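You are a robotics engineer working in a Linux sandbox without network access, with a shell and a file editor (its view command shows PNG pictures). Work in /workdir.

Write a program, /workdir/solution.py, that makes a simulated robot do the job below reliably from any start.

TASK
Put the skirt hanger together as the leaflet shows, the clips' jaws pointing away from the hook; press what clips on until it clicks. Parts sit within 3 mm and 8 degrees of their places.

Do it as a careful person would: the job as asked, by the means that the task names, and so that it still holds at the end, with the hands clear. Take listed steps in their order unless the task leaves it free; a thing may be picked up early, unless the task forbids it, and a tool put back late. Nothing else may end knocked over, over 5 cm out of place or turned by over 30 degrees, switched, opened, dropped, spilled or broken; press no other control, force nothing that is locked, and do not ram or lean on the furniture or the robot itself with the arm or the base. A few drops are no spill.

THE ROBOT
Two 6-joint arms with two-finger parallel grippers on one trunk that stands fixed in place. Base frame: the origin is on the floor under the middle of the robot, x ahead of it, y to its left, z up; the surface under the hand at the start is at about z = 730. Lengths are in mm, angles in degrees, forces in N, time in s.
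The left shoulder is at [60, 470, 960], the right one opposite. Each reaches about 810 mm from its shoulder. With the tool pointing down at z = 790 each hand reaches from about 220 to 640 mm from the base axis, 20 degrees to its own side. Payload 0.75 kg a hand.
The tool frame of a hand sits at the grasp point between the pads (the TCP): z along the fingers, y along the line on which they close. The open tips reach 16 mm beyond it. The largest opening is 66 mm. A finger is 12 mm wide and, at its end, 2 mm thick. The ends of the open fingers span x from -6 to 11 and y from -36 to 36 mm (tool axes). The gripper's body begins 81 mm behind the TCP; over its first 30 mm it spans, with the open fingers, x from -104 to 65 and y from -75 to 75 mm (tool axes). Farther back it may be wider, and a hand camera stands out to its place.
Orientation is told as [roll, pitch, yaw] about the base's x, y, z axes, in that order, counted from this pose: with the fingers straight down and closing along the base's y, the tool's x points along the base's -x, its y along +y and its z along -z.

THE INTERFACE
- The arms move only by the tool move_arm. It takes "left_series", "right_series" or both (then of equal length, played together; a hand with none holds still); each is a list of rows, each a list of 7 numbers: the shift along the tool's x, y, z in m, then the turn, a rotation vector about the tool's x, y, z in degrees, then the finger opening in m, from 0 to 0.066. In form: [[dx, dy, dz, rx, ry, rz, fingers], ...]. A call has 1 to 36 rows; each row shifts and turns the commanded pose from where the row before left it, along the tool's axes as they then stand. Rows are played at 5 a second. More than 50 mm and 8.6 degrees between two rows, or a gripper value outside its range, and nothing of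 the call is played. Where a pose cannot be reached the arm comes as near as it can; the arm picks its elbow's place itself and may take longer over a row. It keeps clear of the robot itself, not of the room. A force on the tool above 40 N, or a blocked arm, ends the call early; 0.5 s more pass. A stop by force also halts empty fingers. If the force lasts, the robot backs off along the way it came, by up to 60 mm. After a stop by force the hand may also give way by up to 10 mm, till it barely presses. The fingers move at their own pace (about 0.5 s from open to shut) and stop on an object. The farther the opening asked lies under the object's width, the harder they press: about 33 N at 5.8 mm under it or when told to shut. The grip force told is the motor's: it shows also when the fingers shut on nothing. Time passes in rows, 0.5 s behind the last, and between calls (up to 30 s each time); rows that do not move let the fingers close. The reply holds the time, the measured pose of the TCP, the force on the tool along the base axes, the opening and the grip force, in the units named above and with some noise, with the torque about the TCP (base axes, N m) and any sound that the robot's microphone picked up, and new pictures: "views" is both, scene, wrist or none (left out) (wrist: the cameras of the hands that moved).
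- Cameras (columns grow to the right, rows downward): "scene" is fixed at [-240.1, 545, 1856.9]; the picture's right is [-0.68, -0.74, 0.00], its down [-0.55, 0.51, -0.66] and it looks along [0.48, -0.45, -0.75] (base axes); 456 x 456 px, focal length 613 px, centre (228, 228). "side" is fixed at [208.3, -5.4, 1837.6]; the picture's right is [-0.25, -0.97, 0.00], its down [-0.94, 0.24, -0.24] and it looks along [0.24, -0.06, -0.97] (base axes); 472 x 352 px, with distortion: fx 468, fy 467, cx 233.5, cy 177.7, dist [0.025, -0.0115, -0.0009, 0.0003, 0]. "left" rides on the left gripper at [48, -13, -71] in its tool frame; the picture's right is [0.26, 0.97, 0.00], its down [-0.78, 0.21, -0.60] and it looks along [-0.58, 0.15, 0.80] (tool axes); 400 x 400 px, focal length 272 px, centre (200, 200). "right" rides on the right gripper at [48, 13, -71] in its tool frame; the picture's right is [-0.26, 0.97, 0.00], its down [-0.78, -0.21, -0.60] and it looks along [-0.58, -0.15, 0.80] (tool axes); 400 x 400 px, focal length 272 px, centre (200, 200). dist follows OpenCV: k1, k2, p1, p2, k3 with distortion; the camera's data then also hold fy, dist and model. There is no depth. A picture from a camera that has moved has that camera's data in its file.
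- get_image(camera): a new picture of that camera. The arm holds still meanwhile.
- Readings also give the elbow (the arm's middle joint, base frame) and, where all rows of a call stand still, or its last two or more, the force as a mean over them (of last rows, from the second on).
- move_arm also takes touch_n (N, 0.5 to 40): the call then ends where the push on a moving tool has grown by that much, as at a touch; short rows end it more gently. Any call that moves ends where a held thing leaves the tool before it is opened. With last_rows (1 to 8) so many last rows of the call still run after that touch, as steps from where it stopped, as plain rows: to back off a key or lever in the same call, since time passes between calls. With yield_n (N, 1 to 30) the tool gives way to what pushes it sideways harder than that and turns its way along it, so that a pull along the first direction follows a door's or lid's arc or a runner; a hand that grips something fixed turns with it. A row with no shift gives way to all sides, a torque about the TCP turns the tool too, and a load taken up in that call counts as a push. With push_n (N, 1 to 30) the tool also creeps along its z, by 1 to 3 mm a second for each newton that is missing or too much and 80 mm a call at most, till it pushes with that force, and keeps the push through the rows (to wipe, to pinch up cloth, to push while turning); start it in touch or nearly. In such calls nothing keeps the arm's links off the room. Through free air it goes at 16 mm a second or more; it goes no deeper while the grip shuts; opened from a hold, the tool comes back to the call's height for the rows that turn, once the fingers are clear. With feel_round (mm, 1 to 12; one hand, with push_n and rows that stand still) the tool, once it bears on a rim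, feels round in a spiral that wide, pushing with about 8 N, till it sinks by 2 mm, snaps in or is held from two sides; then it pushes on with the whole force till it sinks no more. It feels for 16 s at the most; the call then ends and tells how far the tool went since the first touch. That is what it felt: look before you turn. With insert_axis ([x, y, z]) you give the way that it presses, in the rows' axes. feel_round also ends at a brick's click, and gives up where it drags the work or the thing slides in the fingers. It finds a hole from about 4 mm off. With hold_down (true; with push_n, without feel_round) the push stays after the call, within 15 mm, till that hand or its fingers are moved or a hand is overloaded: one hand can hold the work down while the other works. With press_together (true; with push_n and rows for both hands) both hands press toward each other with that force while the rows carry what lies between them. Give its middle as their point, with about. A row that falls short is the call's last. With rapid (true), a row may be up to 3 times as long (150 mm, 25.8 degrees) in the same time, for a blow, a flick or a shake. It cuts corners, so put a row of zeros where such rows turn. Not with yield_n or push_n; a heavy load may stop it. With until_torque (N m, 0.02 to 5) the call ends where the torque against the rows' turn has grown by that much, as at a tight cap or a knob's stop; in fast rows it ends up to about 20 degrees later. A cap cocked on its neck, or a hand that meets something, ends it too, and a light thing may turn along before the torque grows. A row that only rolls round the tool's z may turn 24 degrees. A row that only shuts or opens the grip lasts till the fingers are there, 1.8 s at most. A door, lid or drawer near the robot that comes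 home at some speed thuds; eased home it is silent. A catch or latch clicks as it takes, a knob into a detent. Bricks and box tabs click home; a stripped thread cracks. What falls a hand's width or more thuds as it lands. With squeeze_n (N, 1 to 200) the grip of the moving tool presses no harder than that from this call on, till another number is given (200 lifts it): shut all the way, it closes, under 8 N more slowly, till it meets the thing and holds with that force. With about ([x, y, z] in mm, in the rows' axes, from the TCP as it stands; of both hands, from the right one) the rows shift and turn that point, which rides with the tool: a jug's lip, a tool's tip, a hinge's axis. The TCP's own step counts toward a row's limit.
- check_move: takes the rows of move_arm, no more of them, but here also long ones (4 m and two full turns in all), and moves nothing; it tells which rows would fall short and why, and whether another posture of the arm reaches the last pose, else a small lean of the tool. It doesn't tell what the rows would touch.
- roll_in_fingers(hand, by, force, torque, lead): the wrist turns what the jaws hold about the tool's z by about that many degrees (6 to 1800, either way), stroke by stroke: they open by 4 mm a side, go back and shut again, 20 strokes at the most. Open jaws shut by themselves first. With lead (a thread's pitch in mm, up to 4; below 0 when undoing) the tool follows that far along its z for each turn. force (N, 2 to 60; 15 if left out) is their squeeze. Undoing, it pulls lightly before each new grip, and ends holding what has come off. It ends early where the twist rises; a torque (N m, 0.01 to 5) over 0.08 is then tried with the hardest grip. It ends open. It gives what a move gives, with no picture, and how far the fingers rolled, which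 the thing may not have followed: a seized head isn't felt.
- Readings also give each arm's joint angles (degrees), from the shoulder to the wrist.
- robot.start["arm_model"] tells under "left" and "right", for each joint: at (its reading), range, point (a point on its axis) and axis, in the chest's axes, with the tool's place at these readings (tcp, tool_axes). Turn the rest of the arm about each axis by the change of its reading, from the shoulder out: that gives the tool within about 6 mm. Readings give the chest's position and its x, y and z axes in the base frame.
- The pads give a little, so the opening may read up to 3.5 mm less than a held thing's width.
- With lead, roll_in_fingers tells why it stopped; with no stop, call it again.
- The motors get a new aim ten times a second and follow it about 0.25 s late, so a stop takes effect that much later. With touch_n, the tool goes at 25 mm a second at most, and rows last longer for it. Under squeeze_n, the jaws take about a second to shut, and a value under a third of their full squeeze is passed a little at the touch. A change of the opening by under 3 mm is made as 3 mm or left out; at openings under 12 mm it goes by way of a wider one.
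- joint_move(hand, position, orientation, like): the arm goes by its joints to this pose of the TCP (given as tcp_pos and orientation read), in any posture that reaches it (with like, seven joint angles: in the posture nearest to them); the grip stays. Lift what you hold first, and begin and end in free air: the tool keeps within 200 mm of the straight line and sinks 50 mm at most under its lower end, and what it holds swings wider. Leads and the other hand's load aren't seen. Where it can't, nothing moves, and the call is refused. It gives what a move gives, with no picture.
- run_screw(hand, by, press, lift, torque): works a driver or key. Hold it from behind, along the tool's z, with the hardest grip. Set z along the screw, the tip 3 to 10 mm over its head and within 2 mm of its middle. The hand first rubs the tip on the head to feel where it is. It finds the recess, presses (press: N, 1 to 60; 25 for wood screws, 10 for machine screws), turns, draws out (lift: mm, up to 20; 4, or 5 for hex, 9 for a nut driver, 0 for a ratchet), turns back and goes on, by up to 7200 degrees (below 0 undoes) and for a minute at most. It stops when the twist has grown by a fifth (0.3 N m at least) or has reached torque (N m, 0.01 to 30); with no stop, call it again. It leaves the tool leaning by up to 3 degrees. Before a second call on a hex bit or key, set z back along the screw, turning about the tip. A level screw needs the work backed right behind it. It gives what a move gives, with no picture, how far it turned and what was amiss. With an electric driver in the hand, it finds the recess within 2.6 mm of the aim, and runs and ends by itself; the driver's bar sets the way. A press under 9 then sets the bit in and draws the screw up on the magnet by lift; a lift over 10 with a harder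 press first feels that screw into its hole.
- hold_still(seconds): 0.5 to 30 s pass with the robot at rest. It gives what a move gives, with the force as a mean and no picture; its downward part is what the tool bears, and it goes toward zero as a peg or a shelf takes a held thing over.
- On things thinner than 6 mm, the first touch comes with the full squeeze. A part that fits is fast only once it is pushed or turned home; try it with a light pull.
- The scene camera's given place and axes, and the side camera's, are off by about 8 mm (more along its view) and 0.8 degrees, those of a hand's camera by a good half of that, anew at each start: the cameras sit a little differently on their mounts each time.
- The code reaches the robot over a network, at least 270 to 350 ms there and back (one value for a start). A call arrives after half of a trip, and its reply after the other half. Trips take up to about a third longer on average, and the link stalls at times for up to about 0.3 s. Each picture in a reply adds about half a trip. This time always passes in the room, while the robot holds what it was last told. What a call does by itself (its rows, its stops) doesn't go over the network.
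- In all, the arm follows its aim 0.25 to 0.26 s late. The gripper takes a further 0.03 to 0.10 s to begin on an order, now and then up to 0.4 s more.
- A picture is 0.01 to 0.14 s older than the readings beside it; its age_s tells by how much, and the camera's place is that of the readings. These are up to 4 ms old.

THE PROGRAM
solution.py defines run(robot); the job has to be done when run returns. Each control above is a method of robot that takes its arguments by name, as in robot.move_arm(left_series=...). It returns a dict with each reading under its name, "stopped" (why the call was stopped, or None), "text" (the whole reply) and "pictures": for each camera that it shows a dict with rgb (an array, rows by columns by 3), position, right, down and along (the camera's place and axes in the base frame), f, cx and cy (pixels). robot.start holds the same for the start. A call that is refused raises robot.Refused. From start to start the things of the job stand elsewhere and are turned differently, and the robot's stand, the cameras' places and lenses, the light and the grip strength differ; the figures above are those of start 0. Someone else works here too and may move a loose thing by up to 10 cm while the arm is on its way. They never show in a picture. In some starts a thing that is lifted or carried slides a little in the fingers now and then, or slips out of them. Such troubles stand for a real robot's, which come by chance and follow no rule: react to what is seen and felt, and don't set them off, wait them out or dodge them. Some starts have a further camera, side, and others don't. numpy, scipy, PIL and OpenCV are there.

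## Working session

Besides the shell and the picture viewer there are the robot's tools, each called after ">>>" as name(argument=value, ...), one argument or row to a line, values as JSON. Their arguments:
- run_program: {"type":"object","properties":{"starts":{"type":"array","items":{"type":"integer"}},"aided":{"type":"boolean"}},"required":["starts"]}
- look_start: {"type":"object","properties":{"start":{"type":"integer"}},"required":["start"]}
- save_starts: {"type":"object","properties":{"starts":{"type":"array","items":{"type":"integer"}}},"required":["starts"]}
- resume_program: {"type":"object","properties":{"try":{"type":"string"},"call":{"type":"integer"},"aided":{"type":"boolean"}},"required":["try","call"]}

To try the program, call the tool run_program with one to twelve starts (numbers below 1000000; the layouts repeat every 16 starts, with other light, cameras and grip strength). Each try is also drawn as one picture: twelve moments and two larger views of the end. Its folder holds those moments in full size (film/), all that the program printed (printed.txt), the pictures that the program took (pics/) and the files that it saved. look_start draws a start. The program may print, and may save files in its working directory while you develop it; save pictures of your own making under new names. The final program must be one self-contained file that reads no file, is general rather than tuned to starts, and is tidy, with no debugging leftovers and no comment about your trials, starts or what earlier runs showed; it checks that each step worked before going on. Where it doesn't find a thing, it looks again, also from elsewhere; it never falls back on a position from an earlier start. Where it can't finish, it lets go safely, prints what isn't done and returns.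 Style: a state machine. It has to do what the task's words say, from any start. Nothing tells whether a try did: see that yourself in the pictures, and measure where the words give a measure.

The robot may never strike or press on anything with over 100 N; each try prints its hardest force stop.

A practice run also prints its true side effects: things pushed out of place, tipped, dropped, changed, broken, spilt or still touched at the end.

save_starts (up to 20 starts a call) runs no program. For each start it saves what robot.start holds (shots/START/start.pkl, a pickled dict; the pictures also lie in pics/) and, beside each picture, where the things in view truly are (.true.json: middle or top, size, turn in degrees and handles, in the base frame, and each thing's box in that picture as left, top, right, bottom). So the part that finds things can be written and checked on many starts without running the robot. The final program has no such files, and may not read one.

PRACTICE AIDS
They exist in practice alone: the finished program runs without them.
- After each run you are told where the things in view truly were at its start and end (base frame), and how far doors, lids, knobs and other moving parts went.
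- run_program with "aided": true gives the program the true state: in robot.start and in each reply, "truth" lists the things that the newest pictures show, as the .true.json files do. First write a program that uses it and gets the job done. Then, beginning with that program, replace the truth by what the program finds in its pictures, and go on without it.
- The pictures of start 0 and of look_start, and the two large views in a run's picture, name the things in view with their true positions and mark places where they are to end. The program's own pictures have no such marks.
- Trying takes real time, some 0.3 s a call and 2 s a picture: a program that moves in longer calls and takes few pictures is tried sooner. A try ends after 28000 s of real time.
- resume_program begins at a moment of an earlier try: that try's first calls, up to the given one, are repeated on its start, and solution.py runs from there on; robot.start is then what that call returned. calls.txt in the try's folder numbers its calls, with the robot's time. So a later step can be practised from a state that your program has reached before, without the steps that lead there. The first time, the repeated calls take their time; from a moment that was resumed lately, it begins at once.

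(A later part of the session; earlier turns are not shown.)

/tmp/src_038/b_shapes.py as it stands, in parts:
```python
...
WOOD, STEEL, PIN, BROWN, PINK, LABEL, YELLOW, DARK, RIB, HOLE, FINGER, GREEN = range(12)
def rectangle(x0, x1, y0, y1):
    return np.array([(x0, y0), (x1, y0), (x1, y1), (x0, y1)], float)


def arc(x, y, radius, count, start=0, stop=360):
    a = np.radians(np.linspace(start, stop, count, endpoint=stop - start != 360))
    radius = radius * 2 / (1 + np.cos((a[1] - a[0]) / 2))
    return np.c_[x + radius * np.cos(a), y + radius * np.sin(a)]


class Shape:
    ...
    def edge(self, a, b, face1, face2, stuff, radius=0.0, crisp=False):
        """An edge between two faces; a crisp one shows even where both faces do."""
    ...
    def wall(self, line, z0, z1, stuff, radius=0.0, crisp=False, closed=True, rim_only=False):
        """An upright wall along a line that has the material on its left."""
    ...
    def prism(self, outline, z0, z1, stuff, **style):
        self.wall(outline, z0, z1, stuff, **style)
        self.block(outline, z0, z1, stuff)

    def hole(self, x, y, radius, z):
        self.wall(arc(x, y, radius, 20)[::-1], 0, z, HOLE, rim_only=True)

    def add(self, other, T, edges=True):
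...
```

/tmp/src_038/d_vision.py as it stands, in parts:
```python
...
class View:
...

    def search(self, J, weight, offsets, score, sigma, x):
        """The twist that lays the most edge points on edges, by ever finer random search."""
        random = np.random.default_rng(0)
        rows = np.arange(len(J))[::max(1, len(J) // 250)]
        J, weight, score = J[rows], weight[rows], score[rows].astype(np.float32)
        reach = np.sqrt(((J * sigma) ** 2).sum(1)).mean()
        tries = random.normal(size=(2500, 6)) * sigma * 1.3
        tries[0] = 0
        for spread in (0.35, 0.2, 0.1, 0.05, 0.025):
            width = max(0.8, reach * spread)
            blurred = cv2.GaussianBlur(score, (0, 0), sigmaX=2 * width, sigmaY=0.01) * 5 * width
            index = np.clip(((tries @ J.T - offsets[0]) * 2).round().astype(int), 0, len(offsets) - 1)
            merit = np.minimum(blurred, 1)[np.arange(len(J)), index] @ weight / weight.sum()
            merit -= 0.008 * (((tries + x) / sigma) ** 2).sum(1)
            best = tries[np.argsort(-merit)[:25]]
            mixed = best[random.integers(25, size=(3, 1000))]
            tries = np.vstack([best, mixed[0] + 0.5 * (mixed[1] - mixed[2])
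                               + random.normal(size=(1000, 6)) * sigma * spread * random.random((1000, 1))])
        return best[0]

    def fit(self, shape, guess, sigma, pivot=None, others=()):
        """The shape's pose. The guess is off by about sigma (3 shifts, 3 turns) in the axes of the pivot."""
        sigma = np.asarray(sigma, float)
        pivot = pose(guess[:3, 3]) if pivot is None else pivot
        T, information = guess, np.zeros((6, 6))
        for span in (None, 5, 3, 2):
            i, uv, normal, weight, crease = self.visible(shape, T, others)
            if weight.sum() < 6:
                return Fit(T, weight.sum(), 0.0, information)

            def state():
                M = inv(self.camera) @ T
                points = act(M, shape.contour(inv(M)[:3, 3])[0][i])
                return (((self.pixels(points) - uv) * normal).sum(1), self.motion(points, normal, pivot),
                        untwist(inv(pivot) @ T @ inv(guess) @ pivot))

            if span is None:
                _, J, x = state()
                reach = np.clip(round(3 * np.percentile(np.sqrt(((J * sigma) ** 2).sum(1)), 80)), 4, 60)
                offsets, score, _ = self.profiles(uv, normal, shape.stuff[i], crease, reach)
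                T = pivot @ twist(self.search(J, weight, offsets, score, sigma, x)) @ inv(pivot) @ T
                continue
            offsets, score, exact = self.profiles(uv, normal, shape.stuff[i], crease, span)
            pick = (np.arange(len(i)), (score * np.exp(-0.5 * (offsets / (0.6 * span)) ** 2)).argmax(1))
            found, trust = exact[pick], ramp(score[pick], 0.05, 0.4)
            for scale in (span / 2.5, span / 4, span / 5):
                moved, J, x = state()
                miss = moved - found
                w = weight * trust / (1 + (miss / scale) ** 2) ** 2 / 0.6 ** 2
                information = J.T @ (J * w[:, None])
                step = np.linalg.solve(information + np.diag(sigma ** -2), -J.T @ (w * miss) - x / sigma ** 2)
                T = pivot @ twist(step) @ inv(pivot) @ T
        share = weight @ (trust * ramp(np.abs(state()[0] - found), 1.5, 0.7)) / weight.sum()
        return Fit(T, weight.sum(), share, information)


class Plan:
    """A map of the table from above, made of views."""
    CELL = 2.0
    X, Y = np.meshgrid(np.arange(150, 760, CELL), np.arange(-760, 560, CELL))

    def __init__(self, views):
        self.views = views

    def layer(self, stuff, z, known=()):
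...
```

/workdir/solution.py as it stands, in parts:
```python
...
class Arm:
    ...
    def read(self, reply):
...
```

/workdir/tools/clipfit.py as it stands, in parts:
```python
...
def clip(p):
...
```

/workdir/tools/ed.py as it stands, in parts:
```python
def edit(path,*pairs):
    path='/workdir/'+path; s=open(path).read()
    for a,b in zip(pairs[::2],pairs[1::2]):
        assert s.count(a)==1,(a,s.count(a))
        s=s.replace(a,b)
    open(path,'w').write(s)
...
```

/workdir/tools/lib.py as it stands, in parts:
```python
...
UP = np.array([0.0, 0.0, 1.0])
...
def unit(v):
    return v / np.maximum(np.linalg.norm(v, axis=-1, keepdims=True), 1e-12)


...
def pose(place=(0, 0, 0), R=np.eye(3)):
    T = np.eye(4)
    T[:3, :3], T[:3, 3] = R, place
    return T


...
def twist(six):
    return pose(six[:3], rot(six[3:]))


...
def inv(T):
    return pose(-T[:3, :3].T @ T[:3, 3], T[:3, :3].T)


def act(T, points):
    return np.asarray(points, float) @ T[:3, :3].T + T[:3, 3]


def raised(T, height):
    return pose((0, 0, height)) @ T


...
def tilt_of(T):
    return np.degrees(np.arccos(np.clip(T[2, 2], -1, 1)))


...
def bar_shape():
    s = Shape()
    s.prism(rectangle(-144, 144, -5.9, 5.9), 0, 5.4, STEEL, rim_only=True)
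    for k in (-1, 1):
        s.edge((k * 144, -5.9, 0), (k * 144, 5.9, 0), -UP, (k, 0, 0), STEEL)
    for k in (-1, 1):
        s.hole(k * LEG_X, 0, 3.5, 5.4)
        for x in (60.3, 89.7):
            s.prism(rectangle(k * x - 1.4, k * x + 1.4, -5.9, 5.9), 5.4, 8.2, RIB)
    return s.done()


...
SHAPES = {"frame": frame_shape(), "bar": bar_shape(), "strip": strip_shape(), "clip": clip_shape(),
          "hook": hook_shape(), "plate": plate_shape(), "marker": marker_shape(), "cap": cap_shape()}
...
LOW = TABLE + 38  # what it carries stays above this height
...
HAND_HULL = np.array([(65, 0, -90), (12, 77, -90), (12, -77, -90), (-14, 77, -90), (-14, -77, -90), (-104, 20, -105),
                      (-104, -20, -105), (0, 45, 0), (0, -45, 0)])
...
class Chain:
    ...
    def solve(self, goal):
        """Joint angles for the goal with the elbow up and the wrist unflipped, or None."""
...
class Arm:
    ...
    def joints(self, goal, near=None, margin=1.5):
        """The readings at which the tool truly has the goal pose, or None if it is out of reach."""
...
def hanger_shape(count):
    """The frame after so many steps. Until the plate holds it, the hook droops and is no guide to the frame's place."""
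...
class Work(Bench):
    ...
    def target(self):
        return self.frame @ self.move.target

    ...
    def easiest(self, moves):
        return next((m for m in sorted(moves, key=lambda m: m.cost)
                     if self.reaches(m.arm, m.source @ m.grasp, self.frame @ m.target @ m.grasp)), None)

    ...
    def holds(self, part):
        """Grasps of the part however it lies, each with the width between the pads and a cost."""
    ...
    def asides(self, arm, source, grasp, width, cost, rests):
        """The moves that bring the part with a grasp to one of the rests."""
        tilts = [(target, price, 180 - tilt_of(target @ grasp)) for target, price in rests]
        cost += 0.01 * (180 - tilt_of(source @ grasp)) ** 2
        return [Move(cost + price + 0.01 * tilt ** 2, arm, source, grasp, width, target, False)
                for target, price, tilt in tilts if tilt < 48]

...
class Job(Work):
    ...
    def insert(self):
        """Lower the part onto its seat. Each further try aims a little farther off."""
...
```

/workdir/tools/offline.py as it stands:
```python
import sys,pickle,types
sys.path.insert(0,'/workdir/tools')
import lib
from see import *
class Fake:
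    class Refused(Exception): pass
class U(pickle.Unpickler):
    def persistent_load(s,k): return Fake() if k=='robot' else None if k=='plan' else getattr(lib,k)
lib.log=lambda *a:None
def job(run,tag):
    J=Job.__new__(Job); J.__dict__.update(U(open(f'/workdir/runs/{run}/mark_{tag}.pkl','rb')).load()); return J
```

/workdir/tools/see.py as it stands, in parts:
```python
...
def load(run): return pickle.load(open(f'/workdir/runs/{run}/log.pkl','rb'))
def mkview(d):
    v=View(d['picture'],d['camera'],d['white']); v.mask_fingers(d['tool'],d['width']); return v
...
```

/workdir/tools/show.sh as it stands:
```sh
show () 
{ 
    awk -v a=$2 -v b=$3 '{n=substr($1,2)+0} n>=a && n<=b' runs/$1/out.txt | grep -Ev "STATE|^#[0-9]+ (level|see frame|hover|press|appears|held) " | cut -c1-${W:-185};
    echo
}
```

```bash
cd /workdir && python3 tools/sum.py 040
```

```text
040_start147 re:59 1:34 2:34 3:34 4:34 5:22 6:19 7:21 8:24 9:20 10:17 11:33[s*2] 12:19 13:19 14:19 15:18 16:18 ||  #445 END 16 t= 1087.3 cpu 57
040_start148 re:64 1:40[t1] 2:31 3:35 4:36 5:21 6:18 7:18 8:32[t2] 9:17 10:18 11:17 12:19 13:23 14:39[t1] 15:18 16:21 ||  #468 END 16 t= 1165.5 cpu 50
040_start149 re:58 1:34 2:31 3:62[t4] 4:32 5:20 6:58[SETBA@258 aside] 7:28[t1] 8:19 9:30 10:19 11:19 12:17 13:20 14:29[t1] 15:33[STOP@493 SETBA@494] 16:18 ||  #528 END 16 t= 1234.5 cpu 55
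040_start150 re:52 1:45[t2] 2:32 3:49[STOP@150 SETBA@151 DROPP@152 s] 4:32 5:19 6:19 7:35[t2] 8:17 9:18 10:18 11:19 12:19 13:19 14:28[t1] 15:19 16:21 ||  #462 END 16 t= 1107.0 cpu 45
040_start151 re:83 1:58[t2] 2:39[t1] 3:52[t2] 4:48[t2] 5:20 6:32[t1] 7:32[t1] 8:19 9:19 10:20 11:16 12:55[t4] 13:20 14:22 15:18 16:18 ||  #572 END 16 t= 1437.5 cpu 63
040_start152 re:64 1:36 2:46[STOP@122 SETBA@123 DROPP@124 s] 3:32 4:42 5:23 6:20 7:19 8:21 9:20 10:30[SETBA@326 s] 11:29[s*2 SETBA@370] 12:21 13:18 14:16 15:18 16:16 ||  #472 END 16 t= 1151.8 cpu 47
040_start153 re:61 1:34 2:46[t1] 3:38 4:46[t1] 5:30[t1] 6:20 7:21 8:17 9:19 10:20 11:16 12:28 13:20 14:35[t1] 15:23 16:29 ||  #504 END 16 t= 1123.9 cpu 46
040_start154 re:64 1:34 2:47[t1] 3:32 4:44[t2] 5:22 6:27[t1] 7:18 8:24[t1] 9:16 10:18 11:29 12:17 13:19 14:18 15:21 16:32[RESCU@453] ||  #483 END 16 t= 1165.7 cpu 53
040_start156 re:63 1:31 2:37 3:21 4:50[t2] 5:33[t2] 6:25 7:19 8:18 9:21 10:17 11:18 12:28 13:24 14:23 15:19 16:32[t1] ||  #480 END 16 t= 1097.4 cpu 46
040_start158 re:59 1:39 2:32 3:37 4:32 5:28[t1] 6:19 7:18 8:19 9:17 10:22 11:19 12:24[t1] 13:29[t1] 14:23 15:53[t1] 16:21 ||  #492 END 16 t= 1120.9 cpu 46
```

```bash
cd /workdir && cat > tools/final.py <<'EOF'
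"""final.py [out]: src/*.py without the development statements"""
import ast,glob,sys
text=''.join(open(f).read() for f in sorted(glob.glob('/workdir/src/*.py')))
lines=text.split('\n'); drop=set()
for n in ast.walk(ast.parse(text)):
    if isinstance(n,ast.Expr) and isinstance(n.value,ast.Call) and isinstance(n.value.func,ast.Name) and n.value.func.id in('log','mark'):
        drop|=set(range(n.lineno-1,n.end_lineno))
out='\n'.join(l for i,l in enumerate(lines) if i not in drop)
tree=ast.parse(out)
for f in ast.walk(tree):
    if isinstance(f,ast.FunctionDef):
        st={n.id for n in ast.walk(f) if isinstance(n,ast.Name) and isinstance(n.ctx,ast.Store)}
        ld={n.id for n in ast.walk(f) if isinstance(n,ast.Name) and isinstance(n.ctx,ast.Load)}
        if st-ld-{'_'}: print('unused in',f.name,st-ld-{'_'})
names={n.id for n in ast.walk(tree) if isinstance(n,ast.Name) and isinstance(n.ctx,ast.Load)}|{n.attr for n in ast.walk(tree) if isinstance(n,ast.Attribute) and isinstance(n.ctx,ast.Load)}
for n in ast.walk(tree):
    if isinstance(n,(ast.FunctionDef,ast.ClassDef)) and n.name not in names and n.name not in('run','__init__'): print('never used:',n.name)
    if isinstance(n,ast.Attribute) and isinstance(n.ctx,ast.Store) and n.attr not in names: print('never read:',n.attr)
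for n in tree.body:
    if isinstance(n,ast.Assign):
        for t in ast.walk(n):
            if isinstance(t,ast.Name) and isinstance(t.ctx,ast.Store) and t.id not in names: print('never read:',t.id)
for w in('log','mark','P','TRUE','HOVER','WHERE'):
    if any(isinstance(n,ast.Name) and n.id==w for n in ast.walk(tree)): print('LEFT',w)
print('longest line',max(map(len,out.split('\n'))),'lines',out.count('\n'))
open(sys.argv[1] if len(sys.argv)>1 else '/workdir/solution.py','w').write(out)
EOF
python3 tools/final.py /workdir/final_040.py; cp -r src /tmp/src_040
. tools/show.sh; W=170 show 040_start149 245 300; W=170 show 040_start149 480 505;  W=170 show 040_start152 318 340; W=170 show 040_start152 350 375
```

```text
unused in calibrate {'attempt'}
LEFT P
longest line 122 lines 1889
#250 probe [-2.56  0.5   7.36  0.4   0.5   0.18] [-2.  -3.5  2.6]
#251 down [-3.35  1.2   4.69  0.29  0.7  -0.02] [-4.  -3.9  5.9]
#258 SETBACK insert:1787 go:825
#266 laid [ 0.39 -0.42 -0.23 -0.37 -0.07  0.39]
#268 move right 8.45 (529.2 -179.7 730.3 y89.5 t0.0) (3.8 0.9 19.7 y0.0 t180.0) True
#269 inspect 0.95 174.62 (529.1 -180.1 731.7 y91.2 t1.1) 
#280 at [-0.73  1.4   0.65 -0.02 -0.2  -0.14] [-1.1 -1.7  2.4] 62.0
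#281 grip 46.7 [-2.7 -2.8  3.2]
#288 probe [ 2.66  0.13  2.62 -0.14 -0.14 -0.16] [-3.6 -3.3  4.3]
#289 down [-1.91  3.86  2.56  0.45  0.67 -0.04] [-2.  -2.3  5.9]
#291      t=739.0 move_arm   {'heard': 'snap'}
#292 IN clip 0
#295 CHECK clip 0.81 [-0.36  0.22  1.25  0.35  0.19  0.66] 
#295 MARK 6 t= 744.9 cpu 33
#295 move right 2.28 (328.0 -324.0 735.0 y-87.3 t0.0) (-3.8 0.9 19.7 y0.0 t180.0) True
#297 inspect 0.77 176.83 (332.6 -323.8 737.3 y-85.8 t0.4) 
#300 at [ 0.    0.11 -0.09  0.08 -0.07 -0.13] [-2.3 -2.5  2.6] 62.0

#481 at [-1.16  0.06 -0.77 -0.01  0.06  0.19] [-7.3 -0.4  6.9] 36.7
#482 grip 21.1 [-6.4 -2.1  5.3]
#489 probe [ 1.96  0.84  5.24  0.04 -0.2  -0.16] [-2.7 -3.9  2.8]
#490 down [ 3.09  0.35  4.62  0.04 -0.7  -0.16] [1.4 1.3 6. ]
#493      t=1163.1 move_arm STOP stopped in row 5 (right hand): the force on the tool passed its limit at 40 N (the readings are from after the stop); the commanded pose 
#494 SETBACK press:1810 press_on:1844 bear_down:864 play:794 send:808
#500 probe [0.04 0.14 2.1  0.2  0.1  0.19] [-7.3 -8.5  2.7]
#501 down [ 0.01  0.15 -1.28 -0.15  0.08  0.14] [1.4 0.9 1.6]
#505      t=1184.1 move_arm   {'heard': 'snap'}

#318 down [-0.25  0.11  2.97  0.1   0.15 -0.35] [-5.3 -6.4 11.3]
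#319      t=807.0 move_arm   {'heard': 'snap'}
#320 IN clip 0
#323 CHECK clip 0.88 [ 0.23 -0.43  1.88  0.14 -0.02 -0.27] 
#323 MARK 9 t= 813.0 cpu 33
#323 move right 9.52 (282.0 -494.0 735.0 y-96.4 t0.0) (-5.9 0.9 19.0 y180.0 t172.0) True
#324 inspect 0.94 176.47 (282.7 -494.3 737.3 y-94.3 t0.6) 
#326 SETBACK pick:1692 descend:848 go:825
#331 found [(0.79, '(360.0 -486.0 738.0 y72.7 t0.0)'), (0.79, '(284.0 -494.0 738.0 y90.9 t0.0)'), (0.34, '(454.0 -690.0 738.0 y45.5 t0.0)')]
#331 move right 2.79 (360.0 -486.0 738.0 y72.7 t0.0) (-3.8 0.9 19.7 y0.0 t180.0) True
#332 inspect 0.98 173.46 (362.0 -484.9 736.3 y-105.2 t1.1) 
#332 move right 9.59 (361.9 -485.2 735.9 y-105.2 t0.1) (-5.9 0.9 19.0 y180.0 t172.0) True
#333 inspect 0.97 178.4 (361.2 -485.8 736.2 y-105.1 t0.8) 
#336 at [ 0.07  0.59  1.17 -0.14  0.11  0.09] [0.4 0.  2.8] 62.0
#337 grip 46.8 [1.8 1.  2.3]

#350 IN clip 0
#353 CHECK clip 0.8 [ 0.28 -0.28  1.7  -0.32 -0.07  1.05] 
#353 MARK 10 t= 889.9 cpu 35
#359 found [(0.34, '(386.0 72.0 738.0 y90.9 t0.0)'), (0.28, '(534.0 16.0 738.0 y-114.5 t0.0)'), (0.24, '(216.0 354.0 738.0 y18.2 t0.0)')]
#365 found [(0.79, '(282.0 -492.0 738.0 y-96.4 t0.0)'), (0.35, '(384.0 -266.0 738.0 y90.9 t0.0)'), (0.29, '(382.0 -708.0 738.0 y45.5 t0.0)')]
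#365 move right 9.62 (282.0 -492.0 738.0 y-96.4 t0.0) (-5.9 0.9 19.0 y180.0 t172.0) True
#366 inspect 0.97 177.29 (282.8 -494.1 737.3 y-94.4 t0.6) 
#369 at [-0.32 -0.43 -0.1   0.38 -0.22 -0.3 ] [1.6 0.  2.4] 62.0
#370 grip 46.9 [1.3 0.7 2.1]
#370 SETBACK lift:1723 lift:857 go:825
```

```bash
cd /workdir && python3 tools/sum.py 039; cat tools/see.py | head -50; . tools/show.sh; grep -n "TESTDROP" runs/039_start20*/out.txt | cut -c1-150
```

```text
039_start200 re:62 1:63[TESTD@90 SETBA@92 DROPP@93 s t1] 2:37 3:41[TESTD@172 SETBA@174 DROPP@175 s] 4:164[TESTD@234 SETBA@236 DROPP@237 ph*3 s RESCU@279 WIDTH@285 s*2 RESCU@301 WIDTH@309 s RESCU@319 t1] || s*21 #493 END 4 t= 1291.1 cpu 77
039_start201 re:64 1:52[TESTD@89 SETBA@91 DROPP@92 s] 2:43[t1] 3:22 || TESTD@191 SETBA@193 DROPP@194 s t3 ph*3 s RESCU@312 t2 ph*2 STOP@391 SETBA@392 s ph s*2 RESCU@426 STOP@472 SETBA@473 t1 ph*3 STOP@522 SETBA@523 s RESCU@530 t2 ph*3 s RESCU@635 STOP@685 SETBA@686 STOP@700 SETBA@701 STOP@716 SETBA@717 STOP@730 SETBA@731 STOP@744 SETBA@745 STOP@760 SETBA@761 t1 ph*2 #791 END 3 t= 1589.4 cpu 61
039_start202 re:63 1:53[t2] 2:79[TESTD@141 SETBA@143 DROPP@144 s STOP@157 SETBA@158 DROPP@159 s t1] 3:38 4:59[t3] 5:39[TESTD@303 SETBA@305 DROPP@306 s] 6:60[TESTD@341 SETBA@343 DROPP@344 s RESCU@351 t1] 7:23 8:70[TESTD@423 SETBA@425 DROPP@426 s*3 RESCU@446 TESTD@455 SETBA@457 DROPP@458 s] 9:21 10:60[TESTD@514 SETBA@516 DROPP@517 s RESCU@524] || TESTD@575 SETBA@577 DROPP@578 s*22 #702 END 10 t= 1812.2 cpu 103
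039_start203 re:62 1:50[TESTD@85 SETBA@87 DROPP@88 s] 2:35 3:43[TESTD@159 SETBA@161 DROPP@162 s] 4:95[TESTD@199 SETBA@201 DROPP@202 s TESTD@234 SETBA@236 DROPP@237 s RESCU@245] 5:44[TESTD@295 SETBA@297 DROPP@298 s*2] 6:18 7:20 8:20 9:37[TESTD@396 SETBA@398 DROPP@399 s] 10:19 11:17 12:59[TESTD@469 SETBA@471 DROPP@472 s RESCU@478 TESTD@487 SETBA@489 DROPP@490 s t1] || TESTD@530 SETBA@532 DROPP@533 s RESCU@540 RESCU@553 RESCU@566 RESCU@581 RESCU@596 RESCU@613 RESCU@627 RESCU@640 RESCU@655 RESCU@670 RESCU@688 RESCU@701 RESCU@714 RESCU@727 RESCU@742 RESCU@756 RESCU@770 RESCU@785 RESCU@803 RESCU@818 RESCU@833 RESCU@852 RESCU@868 RESCU@883 RESCU@897 RESCU@914 RESCU@930 RESCU@943 RESCU@956 RESCU@971 RESCU@985 RESCU@999 #1014 END 12 t= 2285.7 cpu 78
"""python3 tools/see.py RUN [first_call last_call [scale [cols]]]: montage of the views with the fits drawn in."""
import sys,pickle
sys.path.insert(0,'/workdir/tools')
from lib import *
np.set_printoptions(suppress=True,linewidth=220,precision=2)
for _n in range(len(STEPS)+1):
    SHAPES['hanger%d'%_n]=hanger_shape(_n)
def load(run): return pickle.load(open(f'/workdir/runs/{run}/log.pkl','rb'))
def mkview(d):
    v=View(d['picture'],d['camera'],d['white']); v.mask_fingers(d['tool'],d['width']); return v
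def draw(im,v,shape,T,others,s,col):
    i,uv,n,w,c=v.visible(shape,T,others)
    for p in (uv+0.5)*s-0.5: cv2.circle(im,(int(round(p[0]*16)),int(round(p[1]*16))),8 if s<1.5 else 12,col,-1,cv2.LINE_AA,4)
def tile(d,fits,s,crop=None):
    v=mkview(d); im=cv2.resize(d['picture']['rgb'],None,fx=s,fy=s,interpolation=cv2.INTER_CUBIC).copy()
    for f in fits: draw(im,v,SHAPES[f['shape']],f['pose'],[(SHAPES[a],b) for a,b in f['others']],s,(0,255,0) if f['share']>.6 else (255,0,0))
    if crop: im=im[int(crop[1]*s):int(crop[3]*s),int(crop[0]*s):int(crop[2]*s)].copy()
    cv2.putText(im,'#%d %s '%(d['n'],d['arm'][0])+' '.join('%s%.2f'%(f['shape'][0],f['share']) for f in fits[:5]),(2,12),0,0.42,(255,255,0),1,cv2.LINE_AA)
    return im
def sheet(ims,cols,out='/workdir/v/m.png'):
    h=max(i.shape[0] for i in ims); w=max(i.shape[1] for i in ims); rows=(len(ims)+cols-1)//cols
    M=np.zeros((rows*h,min(cols,len(ims))*w,3),np.uint8)
    for k,i in enumerate(ims): M[k//cols*h:k//cols*h+i.shape[0],k%cols*w:k%cols*w+i.shape[1]]=i
    cv2.imwrite(out,M[...,::-1])
if __name__=='__main__':
    a=sys.argv; calls,DATA,V,F=load(a[1]); lo,hi=(int(a[2]),int(a[3])) if len(a)>3 else (0,10**6)
    s=float(a[4]) if len(a)>4 else 0.8; cols=int(a[5]) if len(a)>5 else 4
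    crop=[int(x) for x in a[6].split(',')] if len(a)>6 else None
    seen={}
    for k,d in enumerate(V):
        if lo<=d['n']<=hi: seen.setdefault((d['n'],d['arm']),[d,[]])[1].extend(f for f in F if f['view']==k)
    print(len(seen),'views'); sheet([tile(d,f,s,crop) for d,f in list(seen.values())[:24]],cols)
runs/039_start200/out.txt:68:#90 TESTDROP bar (407.3 -129.4 768.0 y-90.2 t20.8)
runs/039_start200/out.txt:167:#172 TESTDROP bar (329.5 -76.3 765.1 y-77.4 t4.1)
runs/039_start200/out.txt:225:#234 TESTDROP strip (354.3 -259.4 774.0 y-90.0 t26.5)
runs/039_start201/out.txt:68:#89 TESTDROP bar (339.3 -99.7 771.7 y-89.5 t15.9)
runs/039_start201/out.txt:188:#191 TESTDROP strip (438.2 256.5 782.0 y90.5 t3.3)
runs/039_start202/out.txt:124:#141 TESTDROP bar (335.4 -101.8 777.7 y88.8 t35.3)
runs/039_start202/out.txt:304:#303 TESTDROP strip (362.9 109.9 777.8 y-90.7 t28.1)
runs/039_start202/out.txt:349:#341 TESTDROP clip (372.6 -210.7 776.0 y-88.8 t18.2)
runs/039_start202/out.txt:445:#423 TESTDROP clip (355.2 -354.4 775.5 y-94.3 t14.1)
runs/039_start202/out.txt:482:#455 TESTDROP clip (438.5 -265.9 791.7 y5.0 t69.4)
runs/039_start202/out.txt:559:#514 TESTDROP clip (288.7 -45.4 769.3 y-90.4 t26.0)
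runs/039_start202/out.txt:622:#575 TESTDROP clip (286.0 -203.3 780.1 y-90.3 t15.0)
runs/039_start203/out.txt:68:#85 TESTDROP bar (366.2 -92.1 775.9 y-90.2 t15.8)
runs/039_start203/out.txt:154:#159 TESTDROP bar (366.2 94.3 775.0 y-45.1 t2.7)
runs/039_start203/out.txt:197:#199 TESTDROP strip (407.6 188.7 768.8 y90.3 t23.6)
runs/039_start203/out.txt:230:#234 TESTDROP strip (350.9 -220.2 775.6 y97.3 t8.8)
runs/039_start203/out.txt:296:#295 TESTDROP strip (396.8 187.7 781.1 y89.9 t35.2)
runs/039_start203/out.txt:432:#396 TESTDROP clip (339.6 -329.3 769.0 y-88.1 t0.1)
runs/039_start203/out.txt:532:#469 TESTDROP hook (512.0 -110.4 780.4 y-88.3 t33.4)
runs/039_start203/out.txt:552:#487 TESTDROP hook (468.0 -203.1 787.4 y137.7 t10.7)
runs/039_start203/out.txt:603:#530 TESTDROP plate (466.1 -113.5 775.4 y-88.2 t4.1)
```

```bash
cd /workdir && . tools/show.sh; W=150 show 039_start200 234 335 | grep -v "^#[0-9]* \(at\|probe\|down\|laid\)" | head -60; W=150 show 039_start202 575 600
```

```text
#234 TESTDROP strip (354.3 -259.4 774.0 y-90.0 t26.5)
#236 SETBACK carry:2043
#237 DROPPED (354.7 -259.6 774.3 y-90.0 t26.9)
#240 CHECK strip 0.58 [ 0.5   0.01 -3.06 -0.29  0.07  0.08] true(357 -274 730 y104 t90)
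#251 CHECK strip 0.57 [ 0.54  0.19 -3.56 -0.28  0.21  0.2 ] true(357 -274 730 y151 t90)
#262 CHECK strip 0.57 [ 0.56  0.52 -4.99  0.22 -0.04  0.14] true(357 -274 730 y169 t90)
#273 CHECK strip 0.56 [ 0.49  0.57 -4.75  0.29  0.25  0.09] true(357 -275 730 y33 t90)
#276 found [(0.53, '(356.0 -266.0 738.0 y91.3 t0.0)'), (0.29, '(446.0 -14.0 738.0 y169.6 t0.0)'), (0.28, '(464.0 -16.0 738.0 y147.8 t0.0)')]
#276 move right 70.03 (356.0 -266.0 738.0 y-88.7 t0.0) (0.0 3.8 18.2 y0.0 t180.0) True
#277 inspect 0.78 140.18 (359.1 -275.5 748.1 y-85.5 t106.0) true(357 -275 730 y33 t90)
#278 inspect 0.84 136.73 (360.0 -266.5 749.8 y-95.8 t100.6) true(357 -275 730 y33 t90)
#279 inspect 0.79 136.79 (352.4 -277.5 756.6 y-91.0 t90.0) true(357 -275 730 y33 t90)
#279 RESCUE ('right', 32, '(356.2 -273.2 765.5 y179.8 t180.0)', np.float64(8.8), '(-107.7 -24.0 20.5 y0.0 t48.3)', '(-105.1 -20.1 30.1 y-89.2 t138.3)'
#285 grip 0.0 [-0.4  0.3  1.7]
#285 WIDTH 0.0
#293 found [(0.3, '(404.0 24.0 738.0 y21.7 t0.0)'), (0.22, '(238.0 112.0 738.0 y13.0 t0.0)'), (0.22, '(208.0 230.0 738.0 y13.0 t0.0)')]
#299 found [(0.55, '(354.0 -268.0 738.0 y91.3 t0.0)'), (0.28, '(454.0 -502.0 738.0 y52.2 t0.0)'), (0.27, '(412.0 58.0 738.0 y156.5 t0.0)')]
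#299 move right 67.56 (354.0 -268.0 738.0 y-88.7 t0.0) (0.0 3.8 18.2 y0.0 t180.0) True
#300 inspect 0.77 141.31 (336.9 -275.3 743.3 y-90.3 t87.0) true(357 -275 730 y33 t90)
#301 inspect 0.9 140.12 (336.9 -276.0 747.2 y-90.4 t87.0) true(357 -275 730 y33 t90)
#301 RESCUE ('right', 44, '(340.7 -272.6 765.3 y179.9 t177.0)', np.float64(8.8), '(-107.8 -24.0 19.8 y0.0 t46.8)', '(-98.7 -20.1 35.9 y-89.7 t136.8)')
#309 grip 0.0 [-4.5 -1.9  2.3]
#309 WIDTH 0.0
#316 found [(0.54, '(354.0 -268.0 738.0 y91.3 t0.0)'), (0.22, '(232.0 -350.0 738.0 y165.2 t0.0)'), (0.22, '(472.0 -192.0 738.0 y100.0 t0.0)')]
#316 move right 69.78 (354.0 -268.0 738.0 y91.3 t0.0) (-0.0 -3.8 18.2 y0.0 t180.0) True
#317 inspect 0.5 156.31 (361.1 -268.6 733.0 y89.9 t0.2) true(357 -275 730 y33 t90)
#318 move left 31.01 (394.0 260.0 743.0 y91.3 t0.0) (-0.0 -3.8 18.2 y0.0 t180.0) False
#319 inspect 0.99 172.09 (392.4 259.0 743.0 y90.4 t0.2) true(400 256 743 y-90 t0)
#319 RESCUE ('left', 10, '(388.8 259.0 759.8 y0.4 t180.0)', np.float64(18.0), '(-111.0 -24.0 13.0 y0.0 t0.0)', '(-111.0 -20.2 29.8 y90.0 t180.0)')
#328 grip 16.9 [-2.7  1.2  1.5]

#575 TESTDROP clip (286.0 -203.3 780.1 y-90.3 t15.0)
#577 SETBACK carry:2043
#578 DROPPED (285.0 -204.0 779.8 y-90.1 t14.8)
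#583 found [(0.86, '(226.0 -160.0 738.0 y-23.6 t0.0)'), (0.32, '(510.0 -180.0 738.0 y-78.2 t0.0)'), (0.32, '(318.0 22.0 738.0 y-5.5 t0.0)')]
#583 move right 11.92 (226.0 -160.0 738.0 y-23.6 t0.0) (5.9 0.9 19.0 y0.0 t172.0) True
#584 inspect 0.8 115.49 (222.1 -153.9 746.3 y165.3 t169.5) true(225 -149 721 y157 t168)
#589 found [(0.34, '(388.0 -266.0 738.0 y-87.3 t0.0)'), (0.26, '(394.0 -244.0 738.0 y154.5 t0.0)'), (0.24, '(212.0 -548.0 738.0 y163.6 t0.0)')]
#594 found [(0.48, '(222.0 -150.0 738.0 y-23.6 t0.0)'), (0.36, '(392.0 16.0 738.0 y163.6 t0.0)'), (0.3, '(408.0 -456.0 738.0 y45.5 t0.0)')]
#594 move right 19.23 (222.0 -150.0 738.0 y-23.6 t0.0) (8.0 0.9 18.0 y0.0 t164.0) True
#595 inspect 0.9 113.87 (221.9 -153.9 746.9 y136.8 t165.2) true(225 -149 721 y157 t168)
```

```bash
cd /workdir && python3 tools/see.py 039_start200 272 320 0.7 6
```

```text
26 views
```

View /workdir/v/m.png

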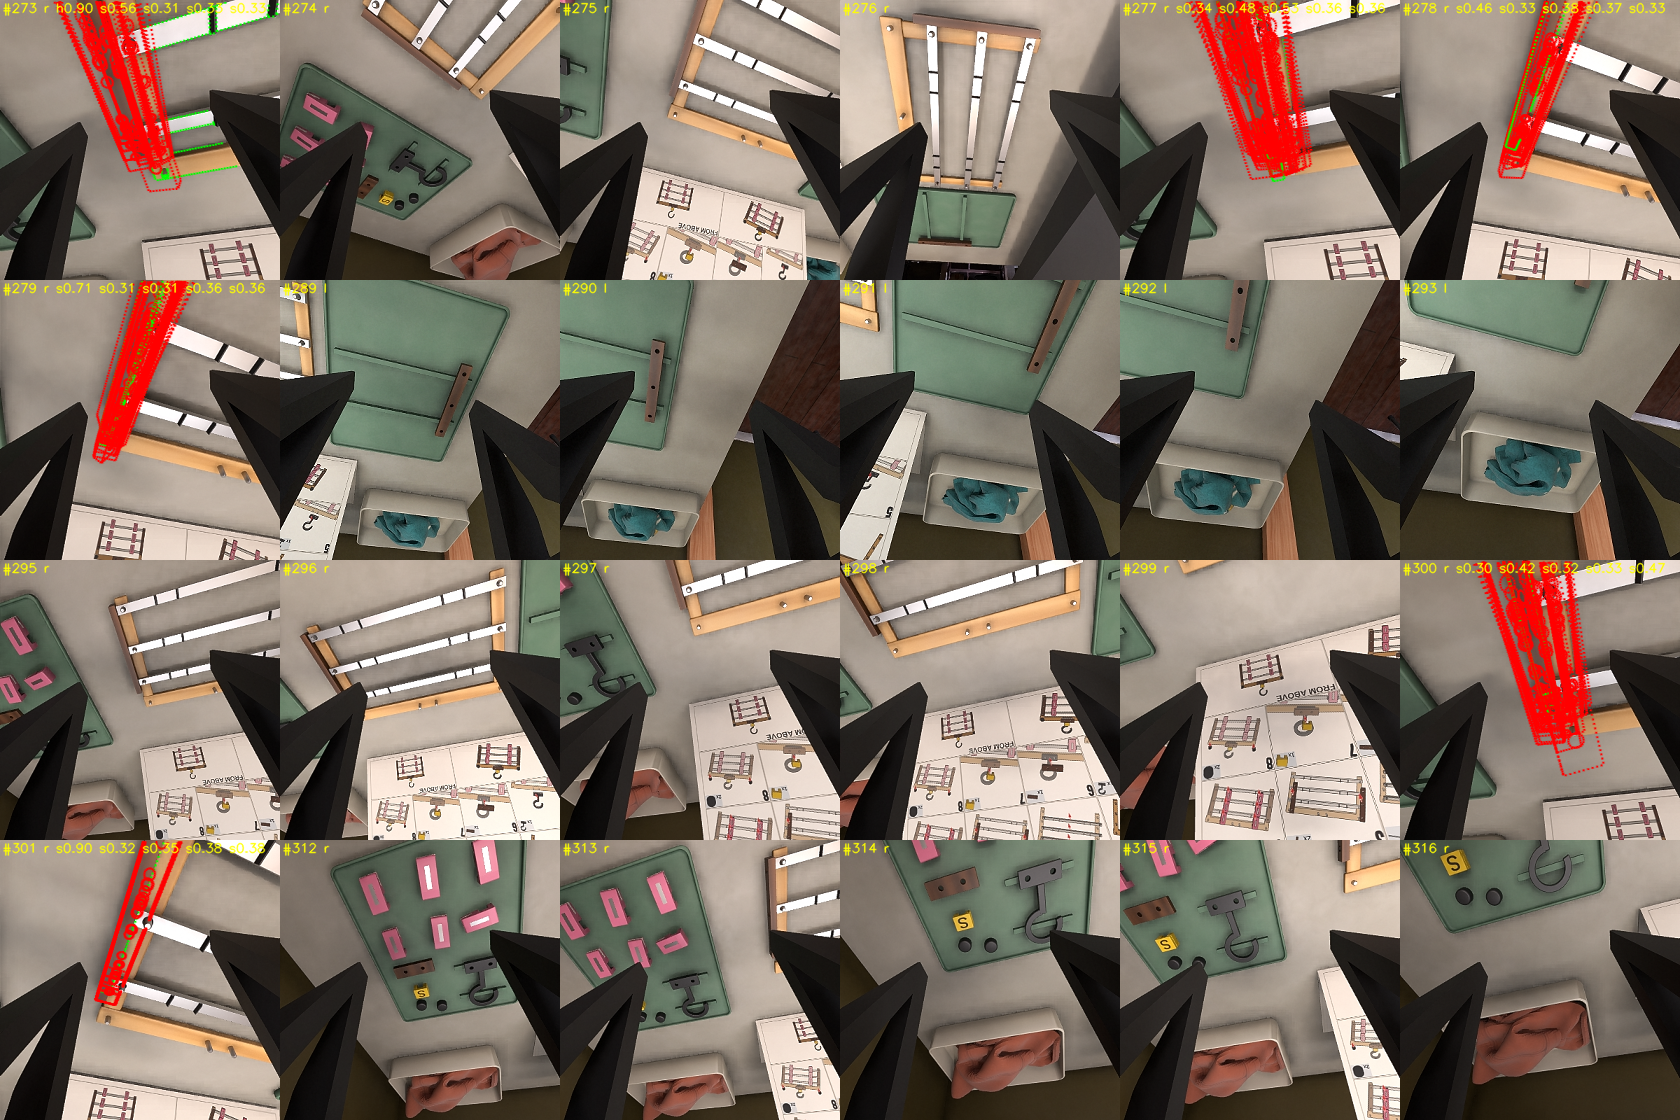

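```bash
cd /workdir && cat > /tmp/e.py <<'EOF'
import sys; sys.path.insert(0,'/workdir/tools')
from offline import *
J=job('039_start202','10'); J.hanger=hanger_shape(J.done)
calls,D,V,F=load('039_start202')
ks=[k for k,d in enumerate(V) if d['n']==584]
f=max((f for f in F if f['view'] in ks),key=lambda f:f['share']); part=f['pose']
print(part, J.frame)
rests=list(J.rests(part)); print(len(rests))
n=0;moves=[]
for grasp,width,cost in J.holds(part):
    for arm in J.arms:
        T=part@grasp
        q=arm.joints(T,margin=4)
        if q is not None:
            ms=J.asides(arm,part,grasp,width,cost,rests); moves+=ms
            b=raised(T,LOW+20-T[2,3])
            print(arm.name,round(width),round(cost),round(180-tilt_of(T)),len(ms),act(T,HAND_HULL)[:,0].min().round(), arm.joints(b) is not None, sum(arm.joints(J.frame@m.target@m.grasp,margin=3) is not None for m in ms))
        n+=1
print(n,len(moves), J.easiest(moves))
EOF
python3 /tmp/e.py 2>&1 | head -50
cat > /tmp/sh.py <<'EOF'
import glob,re,collections,numpy as np
S=collections.defaultdict(list)
for r in glob.glob('/workdir/runs/03[678]*')+glob.glob('/workdir/runs/040*'):
    name=None
    for l in open(r+'/out.txt'):
        t=l.split()
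        if len(t)>3 and t[1]=='STATE': name=t[3]
        if len(t)>3 and t[1]=='inspect': S[name].append(float(t[2]))
for k,v in S.items(): print(k,len(v),np.percentile(v,[0,2,5,10,25,50]).round(2))
EOF
python3 /tmp/sh.py
```

```text
[[  -0.92    0.38    0.06  222.14]
 [   0.39    0.91    0.17 -153.87]
 [   0.01    0.18   -0.98  746.28]
 [   0.      0.      0.      1.  ]] [[ -0.02   1.    -0.   381.5 ]
 [ -1.    -0.02  -0.01 -97.4 ]
 [ -0.01   0.     1.   731.75]
 [  0.     0.     0.     1.  ]]
80
right 47 0 22 24 195.0 True 13
right 47 0 39 24 217.0 True 10
right 47 5 22 24 195.0 True 13
right 47 5 39 24 217.0 True 12
right 47 8 22 24 195.0 True 13
right 47 8 39 24 216.0 True 12
right 47 0 39 24 195.0 True 11
right 47 5 39 24 194.0 True 11
right 47 8 39 24 194.0 True 11
240 216 Move(cost=np.float64(93.48732475063757), arm=<lib.Arm object at 0x7f62a89fce10>, source=array([[  -0.92,    0.38,    0.06,  222.14],
       [   0.39,    0.91,    0.17, -153.87],
       [   0.01,    0.18,   -0.98,  746.28],
       [   0.  ,    0.  ,    0.  ,    1.  ]]), grasp=array([[  0.8 ,   0.  ,   0.61, -12.59],
       [  0.  ,   1.  ,   0.  ,   0.9 ],
       [ -0.61,   0.  ,   0.8 ,   3.88],
       [  0.  ,   0.  ,   0.  ,   1.  ]]), width=np.float64(47.0), target=array([[ -0.09,  -1.  ,  -0.03,  86.13],
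       [ -0.5 ,   0.03,   0.86, 139.9 ],
       [ -0.86,   0.09,  -0.5 ,  17.92],
       [  0.  ,   0.  ,   0.  ,   1.  ]]), final=False)
bar 84 [0.83 0.84 0.85 0.86 0.89 0.91]
strip 42 [0.75 0.75 0.75 0.76 0.79 0.83]
clip 121 [0.   0.72 0.75 0.77 0.78 0.84]
hook 14 [0.76 0.76 0.76 0.76 0.79 0.8 ]
plate 14 [0.81 0.81 0.81 0.82 0.86 0.86]
marker 14 [0.85 0.85 0.85 0.86 0.88 0.94]
cap 37 [0.9  0.9  0.91 0.91 0.97 0.99]
```

```bash
cd /workdir && cat tools/ed.py && cat > /tmp/p1.py <<'EOF'
import sys; sys.path.insert(0,'/workdir/tools')
from ed import *
edit('src/d_vision.py',
'''    def search(self, J, weight, offsets, score, sigma, x):
        """The twist that lays the most edge points on edges, by ever finer random search."""''',
'''    def search(self, J, weight, offsets, score):
        """The twist, in deviations, that lays the most edge points on edges, by ever finer random search."""''',
'''        reach = np.sqrt(((J * sigma) ** 2).sum(1)).mean()
        tries = random.normal(size=(2500, 6)) * sigma * 1.3''',
'''        reach = np.linalg.norm(J, axis=1).mean()
        tries = random.normal(size=(2500, 6)) * 1.3''',
'''(((tries + x) / sigma) ** 2).sum(1)''','''(tries ** 2).sum(1)''',
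'''size=(1000, 6)) * sigma * spread''','''size=(1000, 6)) * spread''',
'''        """The shape's pose. The guess is off by about sigma (3 shifts, 3 turns) in the axes of the pivot."""
        sigma = np.asarray(sigma, float)
''',
'''        """The shape's pose. In the pivot's axes, the guess has the deviations or covariance sigma (shifts, turns)."""
        spread = np.diag(np.square(sigma)) if np.ndim(sigma) == 1 else sigma
        root, prior = np.linalg.cholesky(spread), np.linalg.inv(spread)
''',
'''                _, J, x = state()
                reach = np.clip(round(3 * np.percentile(np.sqrt(((J * sigma) ** 2).sum(1)), 80)), 4, 60)''',
'''                J = state()[1] @ root
                reach = np.clip(round(3 * np.percentile(np.linalg.norm(J, axis=1), 80)), 4, 60)''',
'''twist(self.search(J, weight, offsets, score, sigma, x))''','''twist(root @ self.search(J, weight, offsets, score))''',
'''np.linalg.solve(information + np.diag(sigma ** -2), -J.T @ (w * miss) - x / sigma ** 2)''',
'''np.linalg.solve(information + prior, -J.T @ (w * miss) - prior @ x)''',
'''class Plan:''',
'''def fit_views(views, shape, guess, sigma, pivot, others):
    """Fit a shape in one view after another, each time within what the views before have left open."""
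    spread, fits = np.diag(np.square(sigma)), []
    for view in views:
        fits.append(view.fit(shape, fits[-1].pose if fits else guess, spread, pivot, others))
        spread = np.linalg.inv(np.linalg.inv(spread) + fits[-1].information / 20) + np.diag([1.3] * 3 + [0.6] * 3) ** 2
    seen = np.array([fit.seen for fit in fits])
    return fits[-1]._replace(seen=seen.mean(), share=seen @ [fit.share for fit in fits] / max(1, seen.sum()))


class Plan:''')
edit('src/b_shapes.py',
'''    def hole(self, x, y, radius, z):
        self.wall(arc(x, y, radius, 20)[::-1], 0, z, HOLE, rim_only=True)
''',
'''    def underside(self, outline, stuff):
        """An outline that is sought only where the shape shows from below."""
        for a, b in zip(outline, np.roll(outline, -1, 0)):
            self.edge((*a, 0), (*b, 0), -UP, 0.05 * unit(np.cross((*(b - a), 0), UP)) - UP, stuff, crisp=True)

    def hole(self, x, y, radius, z):
        self.wall(arc(x, y, radius, 20)[::-1], 0, z, HOLE, rim_only=True)
        self.underside(arc(x, y, radius, 20)[::-1], HOLE)
''',
'''    s.prism(rectangle(-144, 144, -5.9, 5.9), 0, 5.4, STEEL, rim_only=True)
    for k in (-1, 1):
        s.edge((k * 144, -5.9, 0), (k * 144, 5.9, 0), -UP, (k, 0, 0), STEEL)
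    for k in (-1, 1):
''',
'''    s.prism(rectangle(-144, 144, -5.9, 5.9), 0, 5.4, STEEL, rim_only=True)
    s.underside(rectangle(-144, 144, -5.9, 5.9), STEEL)
    for k in (-1, 1):
        s.edge((k * 144, -5.9, 0), (k * 144, 5.9, 0), -UP, (k, 0, 0), STEEL)
''')
EOF
python3 /tmp/p1.py && tools/build.sh && cat > /tmp/c.py <<'EOF'
import sys,glob; sys.path.insert(0,'/workdir/tools')
from offline import *
S=SHAPES['bar']; c=pose((0,0,2.7)); flip=c@twist((0,0,0,180,0,0))@inv(c)
for run in ['039_start201','039_start200','039_start202','040_start147','040_start150','040_start151','040_start152','040_start158']:
    calls,D,V,F=load(run); L=open(f'/workdir/runs/{run}/out.txt').read().split('\n')
    ns=[int(l.split()[0][1:]) for l in L if len(l.split())>1 and l.split()[1]=='inspect']
    o=[]
    for n in ns:
        fs=[f for f in F if V[f['view']]['n']==n and f['shape']=='bar']
        if not fs: continue
        f=max(fs,key=lambda f:f['share']); v=mkview(V[f['view']]); oth=[(SHAPES[a],b) for a,b in f['others']]
        a=v.fit(S,f['pose'],(1,1,1,.5,.5,.5),f['pose'],oth); b=v.fit(S,f['pose']@flip,(1,1,1,.5,.5,.5),f['pose'],oth)
        o.append('#%d %.2f/%d %.2f/%d [%.0f]'%(n,a.share,a.seen,b.share,b.seen,a.seen*(a.share-.5)-b.seen*(b.share-.5)))
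    print(run,' | '.join(o))
EOF
python3 /tmp/c.py
```

```text
def edit(path,*pairs):
    path='/workdir/'+path; s=open(path).read()
    for a,b in zip(pairs[::2],pairs[1::2]):
        assert s.count(a)==1,(a,s.count(a))
        s=s.replace(a,b)
    open(path,'w').write(s)
def between(path,a,b,new):
    path='/workdir/'+path; s=open(path).read(); i=s.index(a); j=s.index(b,i)
    open(path,'w').write(s[:i]+new+s[j:])
0.766 [0.94, 0.72, 0.88, 0.44, 0.87] {'w': 12.9, 'l': 10.9, 'h': 17, 'g': 5.9, 'z': 11.8}
0.777 [0.96, 0.75, 0.89, 0.41, 0.96] {'w': 12.9, 'l': 10.9, 'h': 17, 'g': 5.9, 'z': 11.8}
0.78 [0.96, 0.75, 0.89, 0.41, 0.96] {'w': 12.9, 'l': 10.9, 'h': 16.85, 'g': 5.9, 'z': 11.8}
0.79 [0.97, 0.84, 0.89, 0.42, 0.97] {'w': 12.9, 'l': 10.9, 'h': 16.7, 'g': 5.9, 'z': 11.8}
0.803 [0.97, 0.89, 0.9, 0.41, 0.96] {'w': 12.75, 'l': 10.9, 'h': 16.7, 'g': 5.9, 'z': 11.8}
21 [ 520.23 -446.58  735.44] 90.4 0.2
30 [ 519.97 -446.91  735.8 ] 90.6 0.5
47 [502.98 -86.75 734.83] 89.8 0.0
91 [501.79 -85.62 734.99] 89.8 0.0
32 [513.31 -87.64 753.32] 90.8 1.0Traceback (most recent call last):
  File "/tmp/p1.py", line 40, in <module>
    edit('src/b_shapes.py',
    ~~~~^^^^^^^^^^^^^^^^^^^
    '''    def hole(self, x, y, radius, z):
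    ^^^^^^^^^^^^^^^^^^^^^^^^^^^^^^^^^^^^^^^
    ...<19 lines>...
            s.edge((k * 144, -5.9, 0), (k * 144, 5.9, 0), -UP, (k, 0, 0), STEEL)
            ^^^^^^^^^^^^^^^^^^^^^^^^^^^^^^^^^^^^^^^^^^^^^^^^^^^^^^^^^^^^^^^^^^^^
    ''')
    ^^^^
  File "/workdir/tools/ed.py", line 4, in edit
    assert s.count(a)==1,(a,s.count(a))
           ^^^^^^^^^^^^^
AssertionError: ('    s.prism(rectangle(-144, 144, -5.9, 5.9), 0, 5.4, STEEL, rim_only=True)\n    for k in (-1, 1):\n        s.edge((k * 144, -5.9, 0), (k * 144, 5.9, 0), -UP, (k, 0, 0), STEEL)\n    for k in (-1, 1):\n', 0)
```

```bash
cd /workdir && ls /tmp/*.py | xargs -n1 basename | tr '\n' ' '; grep -n "def bar_shape" src/*; diff /tmp/src_040/d_vision.py src/d_vision.py | grep -c '^>'; diff /tmp/src_040/b_shapes.py src/b_shapes.py
```

```text
a.py b.py c.py c139.py dr.py e.py fit.py fit2.py fit3.py fr.py h.py k.py m139.py mount.py p1.py pl.py sh.py t.py t1.py t2.py t3.py t4.py x.py src/c_parts.py:17:def bar_shape():
23
```

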